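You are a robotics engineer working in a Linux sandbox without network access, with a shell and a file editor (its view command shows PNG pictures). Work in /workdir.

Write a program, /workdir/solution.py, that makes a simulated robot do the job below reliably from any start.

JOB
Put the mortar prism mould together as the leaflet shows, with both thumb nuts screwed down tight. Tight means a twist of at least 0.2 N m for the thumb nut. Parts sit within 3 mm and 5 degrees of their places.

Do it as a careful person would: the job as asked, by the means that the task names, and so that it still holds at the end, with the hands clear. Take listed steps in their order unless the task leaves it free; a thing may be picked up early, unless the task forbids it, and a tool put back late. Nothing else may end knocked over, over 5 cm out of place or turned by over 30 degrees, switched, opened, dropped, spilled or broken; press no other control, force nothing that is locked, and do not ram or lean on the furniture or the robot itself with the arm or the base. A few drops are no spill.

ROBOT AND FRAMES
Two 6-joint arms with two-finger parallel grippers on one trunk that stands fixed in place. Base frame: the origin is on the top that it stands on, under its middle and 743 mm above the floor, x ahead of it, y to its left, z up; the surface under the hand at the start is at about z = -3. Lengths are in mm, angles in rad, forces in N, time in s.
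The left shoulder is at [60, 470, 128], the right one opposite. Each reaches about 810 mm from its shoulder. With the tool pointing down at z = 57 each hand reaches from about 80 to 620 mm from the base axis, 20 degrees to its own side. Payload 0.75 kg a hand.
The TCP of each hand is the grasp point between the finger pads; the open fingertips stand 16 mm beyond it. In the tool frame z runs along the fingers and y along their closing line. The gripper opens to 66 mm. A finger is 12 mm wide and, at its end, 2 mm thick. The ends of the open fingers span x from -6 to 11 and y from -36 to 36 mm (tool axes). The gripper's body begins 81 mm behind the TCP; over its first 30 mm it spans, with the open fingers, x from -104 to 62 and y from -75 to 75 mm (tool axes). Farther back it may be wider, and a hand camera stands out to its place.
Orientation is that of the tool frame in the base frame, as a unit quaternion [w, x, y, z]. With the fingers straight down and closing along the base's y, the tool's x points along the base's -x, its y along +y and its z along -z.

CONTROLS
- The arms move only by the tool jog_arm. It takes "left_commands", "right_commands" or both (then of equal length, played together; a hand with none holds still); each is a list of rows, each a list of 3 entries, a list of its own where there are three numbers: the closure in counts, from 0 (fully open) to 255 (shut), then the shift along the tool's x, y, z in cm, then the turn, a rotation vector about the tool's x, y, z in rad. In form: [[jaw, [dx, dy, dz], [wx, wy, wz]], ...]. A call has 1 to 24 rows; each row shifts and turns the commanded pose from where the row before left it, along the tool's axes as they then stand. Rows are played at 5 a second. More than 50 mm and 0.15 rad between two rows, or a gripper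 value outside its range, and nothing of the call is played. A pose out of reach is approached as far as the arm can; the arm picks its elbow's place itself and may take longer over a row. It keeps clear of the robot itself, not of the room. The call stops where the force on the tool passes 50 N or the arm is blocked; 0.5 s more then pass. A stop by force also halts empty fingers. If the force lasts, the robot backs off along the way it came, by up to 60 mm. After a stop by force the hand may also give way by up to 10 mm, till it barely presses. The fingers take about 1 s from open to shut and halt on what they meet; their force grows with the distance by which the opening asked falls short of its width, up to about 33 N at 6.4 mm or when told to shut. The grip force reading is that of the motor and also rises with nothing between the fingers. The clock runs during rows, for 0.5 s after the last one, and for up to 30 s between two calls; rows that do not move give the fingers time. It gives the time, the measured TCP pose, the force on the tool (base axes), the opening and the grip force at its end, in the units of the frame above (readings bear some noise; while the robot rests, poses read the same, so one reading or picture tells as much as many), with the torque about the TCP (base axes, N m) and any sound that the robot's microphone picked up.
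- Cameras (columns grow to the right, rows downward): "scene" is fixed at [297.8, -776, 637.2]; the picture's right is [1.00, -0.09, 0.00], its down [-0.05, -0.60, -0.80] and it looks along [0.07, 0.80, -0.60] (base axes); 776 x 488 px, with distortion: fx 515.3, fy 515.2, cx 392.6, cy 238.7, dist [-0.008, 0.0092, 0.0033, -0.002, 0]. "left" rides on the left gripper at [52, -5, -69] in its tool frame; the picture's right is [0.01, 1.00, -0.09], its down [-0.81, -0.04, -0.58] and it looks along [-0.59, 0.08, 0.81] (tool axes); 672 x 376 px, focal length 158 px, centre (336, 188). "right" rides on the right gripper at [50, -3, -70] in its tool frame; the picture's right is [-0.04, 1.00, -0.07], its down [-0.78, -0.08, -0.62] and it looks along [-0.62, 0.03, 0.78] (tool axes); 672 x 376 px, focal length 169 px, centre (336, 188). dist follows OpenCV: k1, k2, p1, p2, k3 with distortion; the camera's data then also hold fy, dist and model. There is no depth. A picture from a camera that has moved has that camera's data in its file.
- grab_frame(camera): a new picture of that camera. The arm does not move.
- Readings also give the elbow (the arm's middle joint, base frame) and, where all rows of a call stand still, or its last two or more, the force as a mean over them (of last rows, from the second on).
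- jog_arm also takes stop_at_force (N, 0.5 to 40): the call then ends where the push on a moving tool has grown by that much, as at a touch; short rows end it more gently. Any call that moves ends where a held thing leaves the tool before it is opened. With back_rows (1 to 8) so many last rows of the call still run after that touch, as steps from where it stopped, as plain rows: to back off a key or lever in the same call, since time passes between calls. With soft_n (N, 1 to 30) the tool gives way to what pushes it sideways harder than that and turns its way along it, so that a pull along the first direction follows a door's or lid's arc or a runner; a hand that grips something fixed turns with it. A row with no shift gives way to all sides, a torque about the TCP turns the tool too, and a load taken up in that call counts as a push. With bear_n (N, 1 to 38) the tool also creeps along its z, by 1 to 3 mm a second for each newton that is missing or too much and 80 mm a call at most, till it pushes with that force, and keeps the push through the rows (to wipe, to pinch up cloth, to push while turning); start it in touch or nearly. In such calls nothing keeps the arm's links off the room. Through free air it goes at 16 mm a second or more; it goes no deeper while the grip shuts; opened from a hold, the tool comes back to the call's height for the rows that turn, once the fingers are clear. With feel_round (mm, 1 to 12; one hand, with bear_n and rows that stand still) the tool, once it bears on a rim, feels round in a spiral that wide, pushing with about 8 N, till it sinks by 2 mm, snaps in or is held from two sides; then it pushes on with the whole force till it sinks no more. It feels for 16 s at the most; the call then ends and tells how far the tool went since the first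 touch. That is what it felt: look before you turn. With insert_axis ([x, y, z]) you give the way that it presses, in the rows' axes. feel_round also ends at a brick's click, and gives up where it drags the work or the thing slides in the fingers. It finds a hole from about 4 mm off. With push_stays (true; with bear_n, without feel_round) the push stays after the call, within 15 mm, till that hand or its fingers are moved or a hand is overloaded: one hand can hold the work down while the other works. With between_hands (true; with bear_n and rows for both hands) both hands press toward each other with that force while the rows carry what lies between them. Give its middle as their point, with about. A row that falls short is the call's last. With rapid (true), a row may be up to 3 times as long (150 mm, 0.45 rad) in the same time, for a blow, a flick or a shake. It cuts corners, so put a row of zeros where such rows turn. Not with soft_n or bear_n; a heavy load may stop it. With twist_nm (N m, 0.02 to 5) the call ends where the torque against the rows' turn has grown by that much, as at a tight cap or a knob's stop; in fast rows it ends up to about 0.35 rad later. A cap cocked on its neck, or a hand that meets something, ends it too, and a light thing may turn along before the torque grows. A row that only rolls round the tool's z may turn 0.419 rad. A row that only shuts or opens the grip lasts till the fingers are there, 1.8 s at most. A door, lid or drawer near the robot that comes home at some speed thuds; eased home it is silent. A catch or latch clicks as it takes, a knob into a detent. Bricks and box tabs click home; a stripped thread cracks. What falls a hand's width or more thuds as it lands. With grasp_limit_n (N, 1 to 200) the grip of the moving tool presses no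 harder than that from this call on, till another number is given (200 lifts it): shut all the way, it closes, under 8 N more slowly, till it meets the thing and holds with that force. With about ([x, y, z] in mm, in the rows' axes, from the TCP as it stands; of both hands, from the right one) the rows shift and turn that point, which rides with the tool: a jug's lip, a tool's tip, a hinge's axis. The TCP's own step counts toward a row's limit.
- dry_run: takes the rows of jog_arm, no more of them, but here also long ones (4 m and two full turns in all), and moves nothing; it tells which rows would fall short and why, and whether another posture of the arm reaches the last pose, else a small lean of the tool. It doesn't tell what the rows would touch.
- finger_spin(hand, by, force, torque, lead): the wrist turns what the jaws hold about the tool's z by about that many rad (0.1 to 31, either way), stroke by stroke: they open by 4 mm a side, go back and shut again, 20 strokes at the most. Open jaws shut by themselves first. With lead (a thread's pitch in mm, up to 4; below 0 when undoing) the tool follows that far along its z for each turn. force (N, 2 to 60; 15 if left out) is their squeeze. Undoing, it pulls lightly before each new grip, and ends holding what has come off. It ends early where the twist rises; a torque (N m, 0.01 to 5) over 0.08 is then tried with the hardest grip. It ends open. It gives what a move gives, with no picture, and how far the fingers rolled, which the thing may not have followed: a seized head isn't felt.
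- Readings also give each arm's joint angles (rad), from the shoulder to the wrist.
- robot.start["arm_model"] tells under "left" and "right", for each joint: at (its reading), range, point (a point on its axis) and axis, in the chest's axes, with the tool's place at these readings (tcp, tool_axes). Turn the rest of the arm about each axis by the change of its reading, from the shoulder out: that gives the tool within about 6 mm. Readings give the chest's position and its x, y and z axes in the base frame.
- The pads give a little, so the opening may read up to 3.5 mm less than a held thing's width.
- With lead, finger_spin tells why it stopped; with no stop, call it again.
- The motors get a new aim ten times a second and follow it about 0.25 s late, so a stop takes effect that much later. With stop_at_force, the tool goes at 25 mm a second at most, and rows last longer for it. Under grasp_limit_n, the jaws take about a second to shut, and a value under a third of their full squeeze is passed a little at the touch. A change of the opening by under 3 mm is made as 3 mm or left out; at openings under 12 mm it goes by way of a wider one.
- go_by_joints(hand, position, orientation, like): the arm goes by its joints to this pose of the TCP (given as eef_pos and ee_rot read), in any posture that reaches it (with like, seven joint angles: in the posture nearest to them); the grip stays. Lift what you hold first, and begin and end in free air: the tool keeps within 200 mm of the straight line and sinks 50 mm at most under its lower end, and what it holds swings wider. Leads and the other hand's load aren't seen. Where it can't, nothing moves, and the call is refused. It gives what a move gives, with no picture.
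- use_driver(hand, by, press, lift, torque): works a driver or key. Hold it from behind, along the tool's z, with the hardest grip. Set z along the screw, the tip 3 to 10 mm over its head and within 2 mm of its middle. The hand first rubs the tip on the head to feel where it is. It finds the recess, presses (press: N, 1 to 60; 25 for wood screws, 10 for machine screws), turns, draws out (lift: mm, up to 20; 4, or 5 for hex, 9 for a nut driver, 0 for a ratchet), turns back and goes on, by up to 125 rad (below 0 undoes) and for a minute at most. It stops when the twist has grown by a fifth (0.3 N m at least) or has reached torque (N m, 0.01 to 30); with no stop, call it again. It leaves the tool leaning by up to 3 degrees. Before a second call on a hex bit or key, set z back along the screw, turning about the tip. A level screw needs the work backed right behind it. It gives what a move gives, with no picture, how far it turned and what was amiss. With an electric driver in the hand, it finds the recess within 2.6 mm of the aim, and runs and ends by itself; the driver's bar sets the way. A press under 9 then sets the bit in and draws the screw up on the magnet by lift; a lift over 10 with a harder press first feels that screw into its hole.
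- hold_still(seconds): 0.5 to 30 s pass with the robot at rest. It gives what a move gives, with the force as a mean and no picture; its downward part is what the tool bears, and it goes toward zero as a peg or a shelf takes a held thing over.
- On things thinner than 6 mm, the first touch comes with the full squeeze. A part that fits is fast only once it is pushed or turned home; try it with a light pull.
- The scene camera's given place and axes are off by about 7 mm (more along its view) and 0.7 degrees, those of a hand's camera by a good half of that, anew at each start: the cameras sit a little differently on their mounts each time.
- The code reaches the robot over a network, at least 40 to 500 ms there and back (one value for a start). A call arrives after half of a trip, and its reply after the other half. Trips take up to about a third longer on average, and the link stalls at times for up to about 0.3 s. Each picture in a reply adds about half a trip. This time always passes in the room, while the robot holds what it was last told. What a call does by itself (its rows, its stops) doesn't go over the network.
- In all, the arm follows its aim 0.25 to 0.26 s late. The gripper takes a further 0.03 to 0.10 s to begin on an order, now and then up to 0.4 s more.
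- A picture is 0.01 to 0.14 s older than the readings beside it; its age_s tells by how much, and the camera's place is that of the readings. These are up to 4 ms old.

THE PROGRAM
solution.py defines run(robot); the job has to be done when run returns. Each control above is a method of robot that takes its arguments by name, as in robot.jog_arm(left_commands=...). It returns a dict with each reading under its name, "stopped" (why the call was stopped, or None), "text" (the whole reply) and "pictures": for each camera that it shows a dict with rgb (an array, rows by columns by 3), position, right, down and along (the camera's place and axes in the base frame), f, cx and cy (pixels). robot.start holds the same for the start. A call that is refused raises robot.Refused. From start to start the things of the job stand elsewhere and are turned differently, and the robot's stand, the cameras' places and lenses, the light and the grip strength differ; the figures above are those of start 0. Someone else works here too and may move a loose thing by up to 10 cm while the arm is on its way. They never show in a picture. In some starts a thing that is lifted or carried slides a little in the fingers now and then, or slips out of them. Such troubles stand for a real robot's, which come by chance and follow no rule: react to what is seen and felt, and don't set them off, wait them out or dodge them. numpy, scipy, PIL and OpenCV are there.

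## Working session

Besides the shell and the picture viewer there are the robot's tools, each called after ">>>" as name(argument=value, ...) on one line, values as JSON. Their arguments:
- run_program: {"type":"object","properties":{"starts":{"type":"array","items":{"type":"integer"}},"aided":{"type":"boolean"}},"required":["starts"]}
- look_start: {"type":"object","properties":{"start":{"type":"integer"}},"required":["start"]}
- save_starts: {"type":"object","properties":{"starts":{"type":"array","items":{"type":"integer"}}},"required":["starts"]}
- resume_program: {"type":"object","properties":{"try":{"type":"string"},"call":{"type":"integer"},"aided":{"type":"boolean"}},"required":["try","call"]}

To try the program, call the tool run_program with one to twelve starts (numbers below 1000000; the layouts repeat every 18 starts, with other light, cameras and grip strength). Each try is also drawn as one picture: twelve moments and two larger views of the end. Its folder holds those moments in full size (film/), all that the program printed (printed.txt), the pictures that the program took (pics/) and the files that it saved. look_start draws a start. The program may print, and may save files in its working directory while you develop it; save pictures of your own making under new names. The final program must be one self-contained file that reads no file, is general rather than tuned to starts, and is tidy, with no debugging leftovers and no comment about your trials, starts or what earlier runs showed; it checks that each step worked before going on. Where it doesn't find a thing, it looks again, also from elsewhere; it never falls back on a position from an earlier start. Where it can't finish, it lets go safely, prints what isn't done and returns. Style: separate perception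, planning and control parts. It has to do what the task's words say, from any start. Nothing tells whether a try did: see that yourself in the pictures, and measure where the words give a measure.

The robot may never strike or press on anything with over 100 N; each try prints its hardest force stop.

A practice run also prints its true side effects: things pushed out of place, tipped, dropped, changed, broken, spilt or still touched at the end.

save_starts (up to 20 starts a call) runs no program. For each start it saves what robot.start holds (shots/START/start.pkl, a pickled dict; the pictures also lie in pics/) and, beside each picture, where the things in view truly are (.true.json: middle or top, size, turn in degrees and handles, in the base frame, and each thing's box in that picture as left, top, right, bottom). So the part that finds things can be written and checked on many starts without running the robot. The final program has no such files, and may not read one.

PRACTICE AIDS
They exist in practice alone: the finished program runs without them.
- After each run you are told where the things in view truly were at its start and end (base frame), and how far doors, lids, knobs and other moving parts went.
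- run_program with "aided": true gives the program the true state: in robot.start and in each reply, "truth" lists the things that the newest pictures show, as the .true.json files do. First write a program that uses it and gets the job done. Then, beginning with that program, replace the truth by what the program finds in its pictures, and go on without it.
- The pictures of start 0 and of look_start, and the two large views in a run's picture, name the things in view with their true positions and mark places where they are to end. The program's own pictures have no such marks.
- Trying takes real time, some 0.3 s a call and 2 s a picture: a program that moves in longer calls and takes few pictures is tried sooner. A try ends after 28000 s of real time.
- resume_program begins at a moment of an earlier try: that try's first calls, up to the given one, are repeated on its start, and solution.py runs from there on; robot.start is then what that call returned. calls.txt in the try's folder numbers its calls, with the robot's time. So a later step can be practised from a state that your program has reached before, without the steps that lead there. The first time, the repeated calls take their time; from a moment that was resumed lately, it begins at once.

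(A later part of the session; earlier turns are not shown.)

```bash
cd /workdir/dev; cat src/40_scene*
```

```text
FLAT = pose_spread(4, 0.1, 0.05 * DEG, 3 * DEG)        # how well a part on a flat top is known
LOOSE = pose_spread(4, 3, 6 * DEG, 6 * DEG)            # a part that may lean on something
UPRIGHT = pose_spread(4, 0.5, 0.2 * DEG, 3 * DEG)
SEATED = pose_spread(2, 2, 1.5 * DEG, 1.5 * DEG)
PLAY = {PLATE: pose_spread(0.3, 0.1, 0.1 * DEG, 0.5 * DEG), NUT: pose_spread(0.3, 3, 1 * DEG, 1 * DEG),
        DIVIDER: np.array([1.5, 0.4, 0.1, 1 * DEG, 0.05 * DEG, 0.3 * DEG]), BASE: FLAT * (0.4, 0.4, 1, 1, 1, 0.3)}
IN_HAND = np.array([3, 0.4, 3, 1 * DEG, 5 * DEG, 1 * DEG])
SEEN = 0.45                                            # the agreement at which a part counts as seen
SURE = 0.55                                            # ... and as found


def on_bench(points):
    return (60 < points[..., 0]) & (points[..., 0] < 700) & (np.abs(points[..., 1]) < 640)


def near_on_bench(about, radius, points):
    return on_bench(points) & (np.linalg.norm(points[..., :2] - about[:2], axis=-1) < radius)


def mid_bench(points):
    return on_bench(points) & (np.abs(points[..., 1]) < 360)


class Scene:
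    """What is known of the bench and the things on it."""

    def __init__(self):
        self.bench, self.scale = Bench(), Unknown(0.06, 1.0)
        self.base, self.parts, self.grey = None, [], {}
        self.fixtures = [Part("robot", Unknown(1, 1), self.bench, local, FLAT, shape) for local, shape in ROBOT_BODIES]

    @property
    def size(self):
        return self.scale.value[0]

    def obstacles(self):
        return [part for part in self.parts if not part.held] + self.fixtures

    def named(self, name):
        return [part for part in self.parts if part.name == name]

    def loose(self, name):
        return [part for part in self.named(name) if not part.fitted]

    def missing(self):
        return [name for name, count in KIT.items() for _ in range(count - len(self.named(name)))]

    def lying_nut(self):
        """A nut on its side about the origin, with its head toward x."""
        return shift(z=12.3 * self.size) @ turn(y=85.5 * DEG) @ shift(z=-NUT_TOP / 2 * self.size)

    def new_part(self, name, where, spread, scale=None):
        return Part(name, scale or self.scale, self.bench, inverse(self.bench.pose()) @ where, spread)

    def free_seats(self, name):
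        taken = [part.seat for part in self.named(name)]
        return [seat for index, seat in enumerate(seats(self.base, name)) if index not in taken]

    def register(self, part):
        """Note a part's seat if it has one, and what that or the top under it says about its pose."""
        where, middle, places = part.pose(), shift(*part.size * part.shape.middle), seats(self.base, part.name)
        if part.name == DIVIDER and where[2, 2] < 0:
            where = where @ middle @ turn(x=math.pi) @ inverse(middle)
        part.seat = next((index for index, seat in enumerate(places) if is_in(part, seat)), None)
        parent = self.base if self.base.distance(part.middle()[None] * (1, 1, 0))[0] < 0 else self.bench
        spread = PLAY[part.name] if part.fitted else UPRIGHT if lean(where) < 9 * DEG else LOOSE
        if part.fitted and part.name != NUT:
            where = place_pose(places[part.seat])
        elif spread is UPRIGHT:
            where = shift(*part.middle()) @ turn(z=heading(where[:, 0])) @ inverse(middle)
        part.place(parent, inverse(parent.pose()) @ where, spread)

    def is_plausible(self, views, shape, poses):
        """For many poses at once, whether the shape has room there, rests on something and has the right colour."""
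        inner, outer = (self.size * (shape.skin[:, :3] - depth * shape.skin[:, 3:]) @ poses[:, :3, :3].transpose(0, 2, 1)
                        + poses[:, None, :3, 3] for depth in (3.0, 0.0))
        height = inner[..., 2].min(1) - self.bench.height.value[0]
        plausible = height > (-9 if shape.brass else -2)
        if not shape.brass:
            upward = poses[:, 2, :3] @ shape.skin[:, 3:].T > 0.65
            plausible &= sum((view.lookup(view.steel, view.pixels(outer)) * upward).sum(1) for view in views) > 0
        gap = np.min([part.distance(inner[plausible].reshape(-1, 3)) for part in self.parts if not part.held], 0)
        gap = gap.reshape(-1, len(shape.skin)).min(1)
        plausible[plausible] = (gap > -1) & (np.minimum(height[plausible], gap - 12 * (not shape.brass)) < 16)
        return plausible

    def spot_base(self, view):
        """The base as one picture shows it, before the arm's errors are known; or None."""
        shape, top = SHAPES[BASE], self.bench.height.value[0] + BASE_THICKNESS
        lines = [line for z in (-20, 0, 20) for line in straight_lines([view], [(top + z, top + z)], (90, 330), mid_bench)]
        poses = poses_on_lines(shape, self.size, lines, [0])
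        face = np.array(list(itertools.product(range(-120, 121, 30), range(-75, 76, 30), [0], [1])))
        pixels = view.pixels((face @ poses.transpose(0, 2, 1))[..., :3])
        grey = view.warmth < np.percentile(view.warmth[view.clear], (5, 70)).mean()
        plain = view.lookup(view.clear & grey & (np.linalg.norm(view.edge_field, axis=2) < 0.2), pixels).mean(1)
        found = []
        for index in np.argsort(-plain * rough_marks([view], shape, self.size, poses))[:6]:
            base = self.new_part(BASE, poses[index], pose_spread(20, 20, 4 * DEG, 5 * DEG))
            fit([(view, base)], [base.error], (), (12, 9, 6, 4, 3, 2))
            if plain[index] > 0.5 and in_sight(view, base) > 130 and agreement([view], base) > 0.65:
                found.append(base)
        return max(found, key=lambda base: agreement([view], base) * in_sight(view, base), default=None)

    def find_base(self, views):
        """Place the base and bring the views that show it well into line with it; gives each hand's nearest."""
        spotted = {view: base for view in views if (base := self.spot_base(view))}
        if len(spotted) < 2:
            raise Trouble("the base isn't to be seen")
        middle = np.median([base.middle() for base in spotted.values()], 0)
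        yaw = heading(min(spotted.values(), key=lambda base: norm(base.middle() - middle)).pose()[:, 0])
        local = shift(*middle[:2], BASE_THICKNESS * self.size) @ turn(z=yaw)
        self.base = Part(BASE, self.scale, self.bench, local, FLAT * (10, 10, 1, 1, 1, 3))
        self.parts, aligned = [self.base] + [part for part in self.parts if part.held], []
        for (view, base), half in itertools.product(spotted.items(), (0, math.pi)):
            miss = self.base.pose() @ turn(z=half) @ inverse(base.pose())
            if norm(base.middle() - self.base.middle()) < 70 and norm(rotation_vector(miss)) < 14 * DEG:
                drift = twist(view.drift.value) @ inverse(view.tool()) @ miss @ view.tool()
                view.drift.value = np.r_[drift[:3, 3], rotation_vector(drift)]
                aligned.append(view)
        aligned.sort(key=lambda view: norm(view.tool()[:3, 3] - middle))
        return [view for model in {view.model for view in aligned} for view in [v for v in aligned if v.model is model][:4]]

    def calibrate(self, views, finger_sightings):
        """Fit the arms' errors, the kit's scale and all parts to the views together."""
        models = dict.fromkeys(view.model for view in views)
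        parts = [part for part in self.parts if not part.held]
        unknowns = ([self.scale, self.bench.height] + [part.error for part in parts] + [view.drift for view in views]
                    + [unknown for model in models for unknown in model.unknowns()])
        sightings = [(view, part) for part in parts for view in near(views, part, 12)]
        fit(finger_sightings + sightings, unknowns, self.parts, (3, 4, 3, 2, 2, 1.5))

    def recalibrate(self, views, finger_sightings):
        """Calibrate with each view back where its arm's errors put it, in case it has held on to wrong edges."""
        for view in views:
            view.drift.value[:] = 0
        self.calibrate(views, finger_sightings)

    def find_leaflet(self, views):
        """The leaflet stands in the hands' way."""
        level, found = self.bench.height.value[0] + 7, []
        lines = straight_lines(views, [(level, level)], (100, 520), lambda points: on_bench(points) & (points[..., 0] > 380))
        for size in (0.92, 1.0, 1.08):
            poses = poses_on_lines(SHAPES[LEAFLET], size, lines[:40], [LEAFLET_SLOPE])
            for index in np.argsort(-rough_marks(views, SHAPES[LEAFLET], size, poses))[:3]:
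                leaflet = self.new_part(LEAFLET, poses[index], pose_spread(20, 1, 0.05 * DEG, 3 * DEG), Unknown(0.06, size))
                fit([(view, leaflet) for view in views], [leaflet.error, leaflet.scale], (), (10, 7, 4, 3))
                found.append((agreement(views, leaflet, within=2.0), leaflet))
        mark, leaflet = max(found, key=lambda entry: entry[0], default=(0, None))
        say('   leaflet', np.array([m for m, _ in found]).round(2).tolist())  # DEV
        self.fixtures += [leaflet] * int(mark > SEEN)

    def add_rack(self):
        """The dividers stand on a low board that reaches out ahead of them."""
        dividers = [part for part in self.loose(DIVIDER) if part.parent is self.bench and part.local()[2, 3] > 4]
        if len(dividers) > 2 and all(fixture.name != RACK for fixture in self.fixtures):
            x, y, _ = np.median([part.middle() for part in dividers], 0)
            yaw = np.median([math.atan(math.tan(heading(part.pose()[:, 0]))) for part in dividers])
            self.fixtures.append(Part(RACK, self.scale, self.bench, shift(x, y) @ turn(z=yaw), FLAT))

    def learn_colours(self, views):
        """Each camera has its own cast: find the warmth that parts steel from the bench."""
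        grid = np.insert(np.mgrid[80:600:12, -500:500:12].reshape(2, -1).T, 2, 0, 1)
        on_base = self.base.distance(grid) < 0
        for model in {view.model for view in views}:
            warmth = np.array([view.lookup(np.where(view.clear, view.warmth, np.nan), view.pixels(grid))
                               for view in views if view.model is model])
            self.grey[model] = 0.3 * np.nanmedian(warmth[:, on_base]) + 0.7 * np.nanmedian(warmth[:, ~on_base])

    def sort_pixels(self, view):
        """Mark a view's pixels as steel (1) or not (-1) where they show the bench, and where an edge would be new."""
        height, width = view.clear.shape
        points = view.at_height(np.mgrid[2:width:4, 2:height:4].T, self.bench.height.value[0])
        free = on_bench(points) & view.shows(points, [fixture for fixture in self.fixtures if fixture.name != RACK])
        free = cv2.resize(free.astype(np.int8), (width, height), interpolation=cv2.INTER_NEAREST)
        view.steel = np.where(view.warmth < self.grey[view.model], free, -free)
        view.strange = (free > 0) & ~view.explained(self.parts)

    def guesses(self, name, views, region, tumbled):
        """Poses in which the pictures may show a part, best first."""
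        level, shape = self.bench.height.value[0], SHAPES[name]
        if name == NUT:
            spots = [spot for z in (14, 26, 44, 58) for spot in brass_spots(views, level + z, region, 5)]
            poses = np.reshape([nuts_about(views, self.size, spot) for spot in spots], (-1, 4, 4))
            return ranked(poses[self.is_plausible(views, shape, poses)], partial(nut_marks, views, self.size), shape.middle)
        if tumbled:
            heights = list(itertools.product(level + np.arange(0, 101, 4), repeat=2))
            lines = straight_lines(views, heights, (55, 230), region)
            poses = poses_on_lines(shape, self.size, lines[:40], np.arange(0, 360, 15) * DEG)
        else:
            heights = [(level + (WALL_HEIGHT + z) * self.size,) * 2 for z in (0, RACK_TOP, BASE_THICKNESS)]
            poses = poses_on_lines(shape, self.size, straight_lines(views, heights, (55, 200), region)[:250], [0])
            poses = poses[poses[:, 2, 3] < level + 20]
        marks_of = partial(rough_marks, views, shape, self.size)
        poses = ranked(poses[self.is_plausible(views, shape, poses)], marks_of, shape.middle)[:200]
        lengthwise = [shift(*step * unit(np.subtract(*shape.ridges[0]))) for step in range(-30, 31, 2)]
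        return ranked(best_variants(poses, lengthwise, marks_of), marks_of, shape.middle)

    def candidates(self, name, views, region, tumbled):
        """Parts fitted to the pictures from the free seats and the best guesses that differ, a few at each place."""
        tried = []
        for where in itertools.chain(map(place_pose, self.free_seats(name)), self.guesses(name, views, region, tumbled)):
            part = self.new_part(name, where, LOOSE if tumbled else UPRIGHT)
            gaps = [other.distance(carry(part.matrix(), part.shape.skin[:, :3])) for other in tried]
            if sum(gap.min() < 8 for gap in gaps) < 4 + 6 * tumbled and all(gap.max() > 3 for gap in gaps):
                tried.append(self.new_part(name, where, LOOSE))
                fit([(view, part) for view in near(views, part)], [part.error], self.parts, (6, 4, 3, 2, 1.5))
                yield part
            if len(tried) > 24 + 3 * len(self.missing()):
                return

    def evidence(self, views, part):
        """How much the pictures speak for a new part; it is there if that is above zero."""
        close = near(views, part)
        if not self.is_plausible(close, part.shape, part.pose()[None])[0]:
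            return 0.0
        return (agreement(close, part, self.parts, 1.1, 25) - SURE) * part.shape.samples[:, 6].sum()

    def search(self, views, names, tumbled, region=on_bench):
        """Look for missing parts of these names: standing upright, or however they may lie."""
        names = [name for name in names if name in self.missing()]
        for view in views * bool(names):
            self.sort_pixels(view)
        found = [part for name in names for part in self.candidates(name, views, region, tumbled)]
        say('   search', tumbled, names, len(found), [(p.name[0], round(float(self.evidence(views, p) / p.shape.samples[:, 6].sum() + SURE), 2), p.middle().round().tolist()) for p in sorted(found, key=lambda p: -(self.evidence(views, p) or -999))[:3]]) if found else 0  # DEV
        for part in sorted(found, key=lambda part: -self.evidence(views, part)):
            if part.name in self.missing() and self.evidence(views, part) > 0 and novelty(near(views, part), part, self.parts) > 0.55:
                say('     new', part.name, part.middle(), 'lean %.0f' % (lean(part.pose()) / DEG), 'novelty %.2f' % novelty(near(views, part), part, self.parts), '%.2f' % agreement(near(views, part), part, self.parts))  # DEV
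                self.parts.append(part)
                self.register(part)

    def review(self, views):
        """Fit the parts in sight to these views, and forget those that aren't there."""
        shown = [part for part in self.parts if not part.held
                 and sum(in_sight(view, part, self.parts) for view in near(views, part)) > (70 if part.name == NUT else 130)]
        for part in shown:
            part.place(part.parent, part.local(), SEATED if part.fitted else FLAT if part is self.base else part.error.spread)
        fit([(view, part) for part in shown for view in near(views, part)],
            [view.drift for view in views] + [part.error for part in shown], self.parts, (5, 4, 3, 2, 2, 1.5))
        for part in shown:
            mark = agreement(near(views, part), part, self.parts, 1.1)
            say('     review', part.name, part.seat, part.middle(), '%.2f' % mark, fmt(part.error.value))  # DEV
            if mark < (SEEN if part.fitted or part is self.base else SURE):
                self.parts.remove(part)
            elif part is not self.base:
                self.register(part)

    def establish(self, views, finger_sightings):
        """Find the arms' errors and all things anew, from views of the whole bench."""
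        self.calibrate(self.find_base(views), finger_sightings)
        self.recalibrate(views, finger_sightings)
        self.learn_colours(views)
        self.find_leaflet(views)
        for _ in range(2):
            self.search(views, (PLATE, DIVIDER), False)
            self.recalibrate(views, finger_sightings)
        self.add_rack()
        self.search(views, (NUT,), True)
        self.review(views)

    def least_seen(self, views, about):
        """The place that most needs another look: one that these views show badly, not far from a point."""
        grid = np.insert(np.mgrid[110:600:15.0, -540:541:15.0].reshape(2, -1).T, 2, self.bench.height.value[0] + 26, 1)
        things = self.obstacles()
        grid = grid[np.min([thing.distance(grid) for thing in things], 0) > 10.5]
        seen = sum(view.shows(grid, things) * (260 / (np.linalg.norm(grid - view.tool()[:3, 3], axis=1) + 90)) ** 3 for view in views)
        return grid[np.argmin(seen + (np.linalg.norm(grid - about, axis=1) / 260) ** 2)]

    def refit(self, views, part):
        """Fit a part anew, which may lie some way off in the last view; the base with all that is fitted on it.

        Gives the agreement.
        """
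        view, group = views[-1], [part] + [other for other in self.parts if other.fitted and other.parent is part]
        unknowns = [member.error for member in group] + ([] if part.held else [view.drift] + [v.wobble for v in views])
        frame = view.frames()[int(part.held)]
        to_parent = inverse(frame if part.held else frame @ part.parent.pose())[:3, :3]
        depth = carry(frame, part.middle() if part.held else np.r_[view.tool()[:2, 3], part.middle()[2]])[2]
        step = to_parent @ np.r_[best_shift(view, group, self.parts, 16), 0] * depth / view.focal
        guesses = [part.error.value.copy(), part.error.value + np.r_[step * (part.error.spread[:3] > 1), 0, 0, 0]]

        def judge():
            weights = np.array([in_sight(view, member, self.parts) for member in group]) + 1e-9
            return np.average([agreement([view], member, self.parts) for member in group], weights=weights)

        return best_of(unknowns, guesses, partial(fit, list(itertools.product(views, group)), unknowns, self.parts,
                                                  (7, 5, 4, 3, 2, 1.5)), judge)
```

```bash
cd /workdir/dev; cat src/50_plan* src/60_control*
```

```text
# ======================================================================================
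# Planning
# ======================================================================================

# One hand takes a part by a grasp (the tool's pose in the part's frame) of some kind, and sets it on a place.
Move = namedtuple("Move", "side kind part grasp place")

FULL_OPENING = 66.0
HOVER, LOW_HOVER = 75.0, 45.0
MOVE_COST = 4.0
# Where the left hand looks at first (the right one likewise): x, y, the camera's height and its yaw.
SURVEY = ((250, 440, 290, 1.4), (430, 400, 290, 0.0), (420, 200, 290, -0.9), (230, 350, 270, -0.7), (250, 240, 280, 0.6),
          (300, 130, 240, 2.3), (360, 0, 290, 1.2), (300, -20, 330, 0.0), (240, -40, 250, -0.9), (290, 40, 260, -2.2))


def approach_opening(part):
    return GRIP_WIDTH[part.name] * part.size + (16 if part.name == NUT else 20)


def nut_grasp(size, yaw, tilt):
    """Taken from its side, the head lies near the fingertips, so that they keep off the bench."""
    head = shift(z=size * (NUT_TOP + HEAD_BOTTOM) / 2)
    return head @ down(yaw) @ turn(y=tilt) @ (shift(z=-4) if abs(tilt) < 30 * DEG else shift(-2, 0, -8))


def grasps(part, where):
    """The ways to hold a part that rests in this pose: (kind, grasp, dislike).

    Grasps of one kind hold the part alike, since they differ only by its symmetry.
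    """
    if part.name == NUT:
        yaws = [(yaw * DEG, 0.0) for yaw in range(0, 360, 30)]
        if abs(where[2, 2]) < 0.8:
            yaws = [(heading(where[2]) + (half + roll) * DEG, (roll / 10) ** 2) for half in (0, 180) for roll in range(-18, 19, 9)]
        for tilt in (0, 10, -10, 20, -20, 45, -45, 52, -52, 60, -60, 75, -75, 90, -90, 110, -110):
            yield from ((tilt, nut_grasp(part.size, yaw, tilt * DEG), dislike) for yaw, dislike in yaws)
        return
    wall = shift(z=(WALL_HEIGHT - 9) * part.size)
    if part.name == PLATE:
        wall = wall @ shift((WALL_INNER + WALL_OUTER) / 2 * part.size) @ turn(z=math.pi / 2)
    for flip, tilt in itertools.product((0, 1), range(-40, 41, 10)):
        grasp = wall @ down(flip * math.pi) @ turn(y=tilt * DEG) @ shift(-3)
        yield (flip * (part.name == PLATE), tilt), grasp, ((tilt - 15) / 35) ** 2


def hand_balls(opening):
    """Balls (x, y, z, radius) in the tool frame that cover fingers, rail, camera and housing."""
    balls = []
    for z, back, front, thick in ((14, -3, 10, 2), (7, -5, 11, 5), (0, -6, 13, 8), (-10, -9, 15, 12),
                                  (-22, -13, 17, 18), (-35, -18, 20, 23), (-50, -24, 32, 23), (-65, -26, 45, 23)):
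        for x in np.linspace(back, front, 2 + (front - back) // 15):
            balls += [(x, side * (opening / 2 + y), z, 1.5 - z / 15) for side in (-1, 1) for y in (0, thick)]
    balls += [(x, y, -96, 24) for x in (-12, 18) for y in range(-60, 61, 24)]
    balls += [(56, y, -77, 22) for y in (-12, 12)]
    balls += [(-90, 0, -108, 28), (-82, 0, -135, 38), (-50, 0, -125, 34), (0, 0, -135, 45), (0, 0, -170, 45)]
    return np.array(balls)


class Planner:
    """Chooses hands, grasps, stops on the way and paths that keep clear of everything."""

    def __init__(self, scene, models):
        self.scene, self.models = scene, models

    def room(self, model, postures, balls, ignored=None):
        """For each posture, the gap between the arm with these balls on its tool and the nearest thing."""
        points = []
        for joints in postures:
            elbow, wrist = model.chain(joints)[2][[2, 4]]
            points.append(np.vstack([carry(model.tool(joints), balls[:, :3]), np.linspace(wrist, elbow, 7)]))
        points = np.vstack(points)
        gaps = [thing.distance(points) for thing in self.scene.obstacles() if thing is not ignored]
        gaps = np.min(gaps + [points[:, 2] - self.scene.bench.height.value], 0)
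        return (gaps.reshape(len(postures), -1) - np.r_[balls[:, 3], [45] * 7]).min(1)

    @staticmethod
    def headroom(model, tool):
        """How far the tool can go straight up."""
        for height in np.arange(HOVER, 0, -10):
            if model.leeway(model.joints_for(shift(z=height) @ tool)) > 0:
                return height
        return 0.0

    def holds(self, part, place):
        """The best hold of each hand and kind on a part at this place: {(side, kind): (cost, grasp)}."""
        where, balls, best = place_pose(place), hand_balls(approach_opening(part)), {}
        choices = [(kind, grasp, dislike) for kind, grasp, dislike in grasps(part, where) if (where @ grasp)[2, 2] < -0.4]
        if part.name == NUT and place.entry:
            choices = [(tilt, grasp, 1.5 * math.sqrt(abs(tilt))) for tilt, grasp, _ in choices if abs(tilt) < 30]
        for side, model in self.models.items():
            found, postures = [], []
            for kind, grasp, dislike in choices:
                if norm(carry(where @ grasp, (0, 0, -model.lengths[2])) - model.shoulder) > sum(model.lengths[:2]) + 20:
                    continue
                path = [model.joints_for(shift(z=z) @ where @ grasp) for z in (0, max(LOW_HOVER, place.entry + 20))]
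                leeway = min(model.leeway(joints) for joints in path)
                if leeway > 0.02:
                    strain = WEIGHT[part.name] / 6 * (norm((where[:3, 3] - model.shoulder)[:2]) / 600) ** 4
                    found.append((kind, grasp, dislike + strain + 4 * math.exp(-leeway / 0.18)))
                    postures += path
            gaps = self.room(model, postures, balls, part).reshape(-1, 2).min(1) if found else []
            for (kind, grasp, cost), gap in zip(found, gaps):
                cost += 2 * math.exp(-gap / 3)
                if gap > -7 and cost < best.get((side, kind), (math.inf,))[0]:
                    best[side, kind] = cost, grasp
        return best

    def is_free(self, part, place):
        """Whether a part has room at a place."""
        points = carry(place_pose(place), part.size * part.shape.samples[::3, :3])
        return all(thing.distance(points).min() > (3 if place.entry else 22) for thing in self.scene.obstacles()
                   if thing not in (part, place.parent) and not (place.entry and (thing.fitted or thing.name not in KIT)))

    def rests(self, part, count):
        """Free places to set a part down, so as to take it anew or with the other hand."""
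        scene, random = self.scene, np.random.default_rng(0)
        attitudes = [np.eye(4)] + [scene.lying_nut()] * (part.name == NUT)
        places = [Place(scene.base, shift(x, y), 0) for x in (-25, 25) for y in (-55, 0, 55) if part.name == NUT]
        for _ in range(60 * count):
            x, y, yaw = random.uniform(110, 480), random.normal(0, 150), random.uniform(0, 2 * math.pi)
            places.append(Place(scene.bench, shift(x, y) @ turn(z=yaw) @ attitudes[len(places) % len(attitudes)], 0))
        return list(itertools.islice(filter(partial(self.is_free, part), places), count))

    def route(self, part, first_holds, goals, direct=True):
        """The cheapest way from one of the first holds to one of the goals: its cost and its moves."""
        places = [None] + [goal for goal in goals if self.is_free(part, goal)]
        holds, count = [first_holds] + [self.holds(part, place) for place in places[1:]], len(places) - 1
        cost, moves = self.cheapest(part, places, holds, count, direct)
        if cost > 2 * MOVE_COST + 2 and holds[0] and any(holds[1:]):
            rests = self.rests(part, 40)
            cost, moves = self.cheapest(part, places + rests, holds + [self.holds(part, r) for r in rests], count, direct)
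        return cost, moves

    def stroke(self, model, joints, nut):
        """The wrist's roll at the start and the end of a stroke that turns a nut from this posture.

        A tool that has to lean gets short strokes, in which its pads stay nearly flat on the head.
        """
        rolls = np.linspace(model.limits[5, 0] + 0.2, model.limits[5, 1] - 0.2, 60)
        postures = [np.r_[joints[:5], roll] for roll in rolls]
        level = np.array([abs(model.tool(posture)[2, 1]) for posture in postures]) < math.sin(9 * DEG)
        gaps = self.room(model, postures, hand_balls(approach_opening(nut))[12:], nut)
        runs = [list(run) for good, run in itertools.groupby(range(len(rolls)), lambda k: level[k] and gaps[k] > 0) if good]
        if not runs:
            raise Trouble("the hand has no room to turn the nut")
        return rolls[max(runs, key=lambda run: len(run) - 2 * abs(rolls[run].mean() - joints[5]))][[0, -1]]

    @staticmethod
    def cheapest(part, places, holds, goal_count, direct):
        """Dijkstra's search from the first place to one of the goals, which come next in the list."""
        frontier, closed = {0: (0.0, [])}, set()
        while frontier:
            here = min(frontier, key=lambda index: frontier[index][0])
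            cost, moves = frontier.pop(here)
            if 0 < here <= goal_count:
                return cost, moves
            closed.add(here)
            for there in set(range(0 if here or direct else goal_count + 1, len(places))) - closed:
                for key in holds[here].keys() & holds[there].keys():
                    (taking, grasp), (setting, other) = holds[here][key], holds[there][key]
                    total = cost + MOVE_COST + taking + setting
                    if total < frontier.get(there, (math.inf,))[0]:
                        place = places[there]._replace(local=places[there].local @ other @ inverse(grasp))
                        frontier[there] = total, moves + [Move(*key, part, grasp, place)]
        return math.inf, []

    def viewpoint(self, model, target, height, yaw):
        """A posture whose camera looks at the target from that height, as steeply as the arm can; or None."""
        out = unit((target - model.shoulder) * (1, 1, 0))
        for back in range(0, 400, 15):
            tilt = np.cross(out, UP) * 0.7 * math.atan2(back, height)
            tool = (shift(*target + height * UP - back * out) @ turn(*tilt) @ down(heading(out) + yaw)
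                    @ shift(*-model.given_mount[:3, 3]))
            joints = model.joints_for(tool)
            if model.leeway(joints) > 0.15 and self.room(model, [joints], hand_balls(FULL_OPENING))[0] > 30:
                return joints
        return None

    @staticmethod
    def gate(model, joints, height, radius):
        """The posture with the tool raised to a height and the wrist drawn in to a radius."""
        tool = model.reckoned(joints)
        out = (carry(tool, (0, 0, -model.lengths[2])) - model.shoulder) * (1, 1, 0)
        step = UP * max(20, height - tool[2, 3]) - unit(out) * max(0, norm(out) - radius)
        return model.solve(shift(*step) @ tool).clip(model.limits[:, 0] + 0.1, model.limits[:, 1] - 0.1)

    def path(self, model, start, end, opening, load):
        """Postures that lead from start to end with room to spare."""
        balls = hand_balls(opening)
        if load:
            balls = np.vstack([balls, np.pad(load.outline(), ((0, 0), (0, 1)))])
        paths = [[end]]
        for height, radius in ((140, 540), (170, 470), (210, 380), (260, 480), (150, 300)):
            first, last = (self.gate(model, joints, height, radius) for joints in (start, end))
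            paths += [[first, end], [last, end], [first, last, end]]
        at_ends, best = self.room(model, [start, end], balls), (-math.inf, None)
        for path in paths:
            postures = np.vstack([np.linspace(a, b, 3 + int(joint_distance(a, b) / 30)) for a, b in zip([start] + path, path)])
            if min(model.leeway(joints) for joints in path[:-1] or [end]) < min(0, model.leeway(end)):
                continue
            wanted = [min(25, at_ends[0] - 3 + 0.1 * joint_distance(start, joints),
                          at_ends[1] - 3 + 0.1 * joint_distance(end, joints)) for joints in postures]
            spare = (self.room(model, postures, balls) - wanted).min()
            if spare >= 0:
                return path
            best = max(best, (spare, path), key=lambda outcome: outcome[0])
        if best[0] < -18:
            raise Trouble(f"the {model.side} arm has no free way")
        return best[1]


# ======================================================================================
# Control
# ======================================================================================

STIFFNESS = np.array([150, 150, 125, 60, 80, 60])      # N m per rad, about
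FRICTION = np.array([0, 1.8, 1.4, 0, 0.2, 0])          # N m, about


class Arm:
    """Moves one arm.

    Its joints are soft and stick, so their aims lead the readings by an amount that is found by
    feedback. Waist, shoulder and elbow stick most; the wrist makes up for their sideways error.
    """

    def __init__(self, robot, side):
        self.robot, self.side = robot, side
        self.model = ArmModel(robot.start, side)
        self.reading = robot.start
        self.aim = self.joints()
        self.wrist_lead = np.zeros(3)
        self.idle_lead = np.zeros(6)         # at which the joints are slack hereabouts
        self.following = np.full(3, 0.5)     # the share of its last steps that each big joint made
        self.jaw = 0
        self.load = None                     # the part in the hand

    def joints(self):
        return self.model.read(self.reading)

    def tool(self):
        return self.model.tool(self.joints())

    def opening(self):
        return self.reading[self.side + "_gripper_width"]

    def weight(self):
        return WEIGHT[self.load.name] * self.load.size ** 3 if self.load else 0.0

    def friction(self):
        """About what the joints' friction adds to the force reading on the way down, in N."""
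        return FRICTION @ np.abs(np.linalg.solve(self.model.jacobian(self.joints(), self.tool()[:3, 3]), (0, 0, 1000, 0, 0, 0)))

    def pressing(self):
        """About how hard the hand and its load bear on what is under them, in N."""
        return self.reading[self.side + "_ft_force"][2] + self.weight() - self.friction()

    def pulling(self):
        return -self.pressing() - 2 * self.friction()

    def picture(self):
        return self.robot.grab_frame(camera=self.side)["pictures"][self.side]

    def view_of(self, picture):
        """The view of a picture from a place of its own."""
        self.model.forget_drift(0.5)
        return View(self.model, picture, self.opening())

    def look(self):
        return View(self.model, self.picture(), self.opening())

    def play(self, aims):
        """Send the aim through these postures, one row each, or more rows where they lie far apart."""
        rows = []
        for aim in aims:
            for count in itertools.count(1):
                poses = [self.model.reckoned(joints) for joints in np.linspace(self.aim, aim, count + 1)]
                steps = [inverse(a) @ b for a, b in zip(poses, poses[1:])]
                if all(norm(s[:3, 3]) < 45 and norm(rotation_vector(s)) < 0.145 for s in steps):
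                    break
            rows += [[self.jaw, (s[:3, 3] / 10).tolist(), rotation_vector(s).tolist()] for s in steps]
            self.aim = np.array(aim)
        for first in range(0, len(rows), 24):
            if reason := self.send(rows[first:first + 24]):
                raise Trouble(f"the {self.side} arm was {reason}")
        if self.load and self.opening() < 3:
            raise Trouble(f"the {self.load.name} slipped out of the {self.side} hand")

    def send(self, rows, **stops):
        """Gives the reason why the rows were stopped, if they were."""
        self.reading = self.robot.jog_arm(**{self.side + "_commands": rows}, **stops)
        if self.reading["stopped"]:
            self.aim, self.idle_lead = self.joints(), np.zeros(6)
        return self.reading["stopped"]

    def roll(self, angle, **stops):
        """Turn the wrist alone to this angle. Gives the torque against it at the end, friction included."""
        step = angle - self.aim[5]
        count = math.ceil(abs(step) / 0.4 + 1e-9)
        self.aim[5] = angle
        self.send([[self.jaw, [0, 0, 0], [0, 0, step / count]]] * count, **stops)
        return -np.sign(step) * self.tool()[:3, 2] @ self.reading[self.side + "_moment"]

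    def choose_opening(self, opening):
        """The fingers go there during the next move."""
        self.jaw = round(255 * (1 - min(opening, FULL_OPENING) / FULL_OPENING))

    def set_opening(self, opening):
        """Move the fingers with the arm relaxed, so that it doesn't spring aside."""
        self.play([self.joints() + self.idle_lead])
        self.wrist_lead = self.idle_lead[3:].copy()
        self.choose_opening(opening)
        self.play([self.aim] * 2)

    def sag_lead(self, joints):
        """The lead with which the joints bear the load."""
        lever = self.model.jacobian(joints, self.model.reckoned(joints)[:3, 3])[2]
        return lever / 1000 * self.weight() / STIFFNESS

    def swing(self, joints):
        """Go to a posture by the joints' shortest way."""
        end = joints + self.sag_lead(joints)
        count = math.ceil(joint_distance(self.aim, end) / (28 if self.load else 40))
        share = (1 - np.cos(np.linspace(0, math.pi, count + 3)[1:])) / 2
        self.play(self.aim + share[:, None] * (end - self.aim))
        self.learn_idle_lead(1.0)
        self.wrist_lead = (self.sag_lead(joints) + 0.7 * self.idle_lead)[3:]
        self.following[:] = 0.5

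    def learn_idle_lead(self, share):
        """In free air, the leads lie round the idle ones; those of shoulder and elbow scatter widely."""
        lead = (self.aim - self.joints() - self.sag_lead(self.aim)) * (1, 0.4, 0.4, 1, 1, 1)
        self.idle_lead += share * (lead - self.idle_lead)

    def slide(self, goal, pace=12.0):
        """Take the tool to a pose along a straight line, at about that many mm a row."""
        start, lead = self.tool(), self.aim - self.joints()
        count = math.ceil(max(norm(difference(goal, start)[:3]), 1) / pace)
        self.play([self.model.joints_for(between(start, goal, (k + 1) / count)) + lead for k in range(count)])

    def nudge(self, miss, point, rise=0.0, stir=0.0):
        """One step of feedback that makes up for the miss at a point, and goes up or down by the rise.

        With stir, the wrist also takes the point round a circle that wide and twists a little.
        """
        before = self.joints()
        effect = self.model.jacobian(np.maximum(before, (-4, -4, 0.25, -4, 0.2, -4)), point)
        sideways = effect[[0, 1, 5]]
        correction, travel = np.linalg.solve(effect, np.c_[miss, (0, 0, rise, 0, 0, 0)]).T[:, :3]
        slack = np.array([0.003, 0.002, 0.003])
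        step = travel + 0.7 * (correction - correction.clip(-slack, slack))
        step += (1 - self.following) * step.clip((-0.002, -0.004, -0.002), (0.002, 0.004, 0.002))
        expected = self.following * step
        wrist = before[3:] + np.linalg.solve(sideways[:, 3:], miss[[0, 1, 5]] - sideways[:, :3] @ expected)
        aim = np.r_[self.aim[:3] + step, wrist + self.wrist_lead]
        angle = np.arange(14 if stir else 0) * math.pi / 5
        circle = stir * np.array([np.cos(angle), np.sin(angle), 0.012 * np.sin(1.5 * angle)])
        self.play([aim + np.r_[0, 0, 0, turns] for turns in np.linalg.solve(sideways[:, 3:], circle).T] + [aim])
        after = self.joints()
        self.wrist_lead = (self.wrist_lead + (0.8, 0.45, 0.9) * (wrist - after[3:])).clip(-0.05, 0.05)
        made = ((after - before)[:3] * step + 1e-6 * self.following) / (step ** 2 + 1e-6)
        self.following += 0.6 * (made.clip(0, 1) - self.following)
        say('       nudge', fmt(miss), 'rise %.1f stir %.1f' % (rise, stir), 'z %.1f' % self.tool()[2, 3], 'press %.1f' % self.pressing(), self.following.round(1), ((self.aim - after) * 1e3).round())  # DEV

    def miss(self, goal, frame):
        """For a frame that rides with the tool: its height over its goal, its other miss, and its place."""
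        now = self.tool() @ frame
        miss = difference(goal, now)
        return -miss[2], miss * (1, 1, 0, 1, 1, 1), now[:3, 3]

    def settle(self, goal, frame=np.eye(4), across=0.8, within=1.5):
        """Nudge till the frame lies at its goal, or rests on something. Gives the height left."""
        behind = 0.0
        for _ in range(22):
            height, miss, point = self.miss(goal, frame)
            there = abs(height) < within or (height > 0 and behind > 6 and self.pressing() > 4)
            if there and (np.abs(miss) < pose_spread(across, 1, 1.5 * DEG, 1.0 * DEG * across)).all():
                break
            if height > 0 and self.pressing() > 12:
                break
            rise = 0.0 if there else float(np.clip(-0.65 * height, -14, 14))
            self.nudge(miss, point, rise)
            self.learn_idle_lead(0.25)
            behind = max(0.0, 0.8 * behind - rise - (height - self.miss(goal, frame)[0]))
        return self.miss(goal, frame)[0]

    def lift(self, rise, frame=np.eye(4)):
        """Go straight up out of a seat, without dragging on it while the joints take the load."""
        goal = shift(z=rise) @ self.tool() @ frame
        self.following[:] = 0
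        for _ in range(25):
            height, miss, point = self.miss(goal, frame)
            if height > 0:
                return
            if self.pulling() > 15:
                break
            self.nudge(miss, point, 5.0)
        raise Trouble(f"the {self.side} hand doesn't come up")

    def insert(self, seat, frame, entry, home):
        """Lower a frame into its seat, till it rests less than the home height over it. Gives the height left.

        It waits to be in line before the height of the entry, and stirs gently where it hangs.
        """
        behind, stirs, waits = 0.0, 0, 0
        for _ in range(80):
            height, miss, point = self.miss(seat, frame)
            resting = behind > 4 and self.pressing() > 0.5 * self.weight() + 2
            if (resting and height < home) or stirs > 8:
                break
            off = norm(miss[:2]) + 50 * abs(miss[5])
            step, stir = (min(8.0, max(2.0, 0.5 * (height - entry - 3))) if height > entry - 3 else 3.5), 0.0
            if entry and entry < height < entry + 2 + 2 * off and off > 0.8 + 0.06 * waits and not resting:
                step, waits = 0.0, waits + 1
            elif resting:
                stirs += 1
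                step, stir = 1.0 * (self.pressing() < self.weight() + 5), 0.9 + 0.25 * stirs
            if height < entry - 4:
                miss[:2] -= miss[:2].clip(-0.5, 0.5)
            say('     ins h %.1f behind %.1f' % (height, behind))  # DEV
            self.nudge(miss, point, -step, stir)
            sunk = height - self.miss(seat, frame)[0]
            behind = max(0.0, 0.9 * behind + step - sunk) if not stir else 5.0 * (sunk < 1)
            stirs *= sunk < 2.5
        return self.miss(seat, frame)[0]

    def bear_down(self):
        """Press lightly on what the fingers hold."""
        for _ in range(4):
            if self.pressing() < 1:
                self.nudge(np.zeros(6), self.tool()[:3, 3], -2.0)
```

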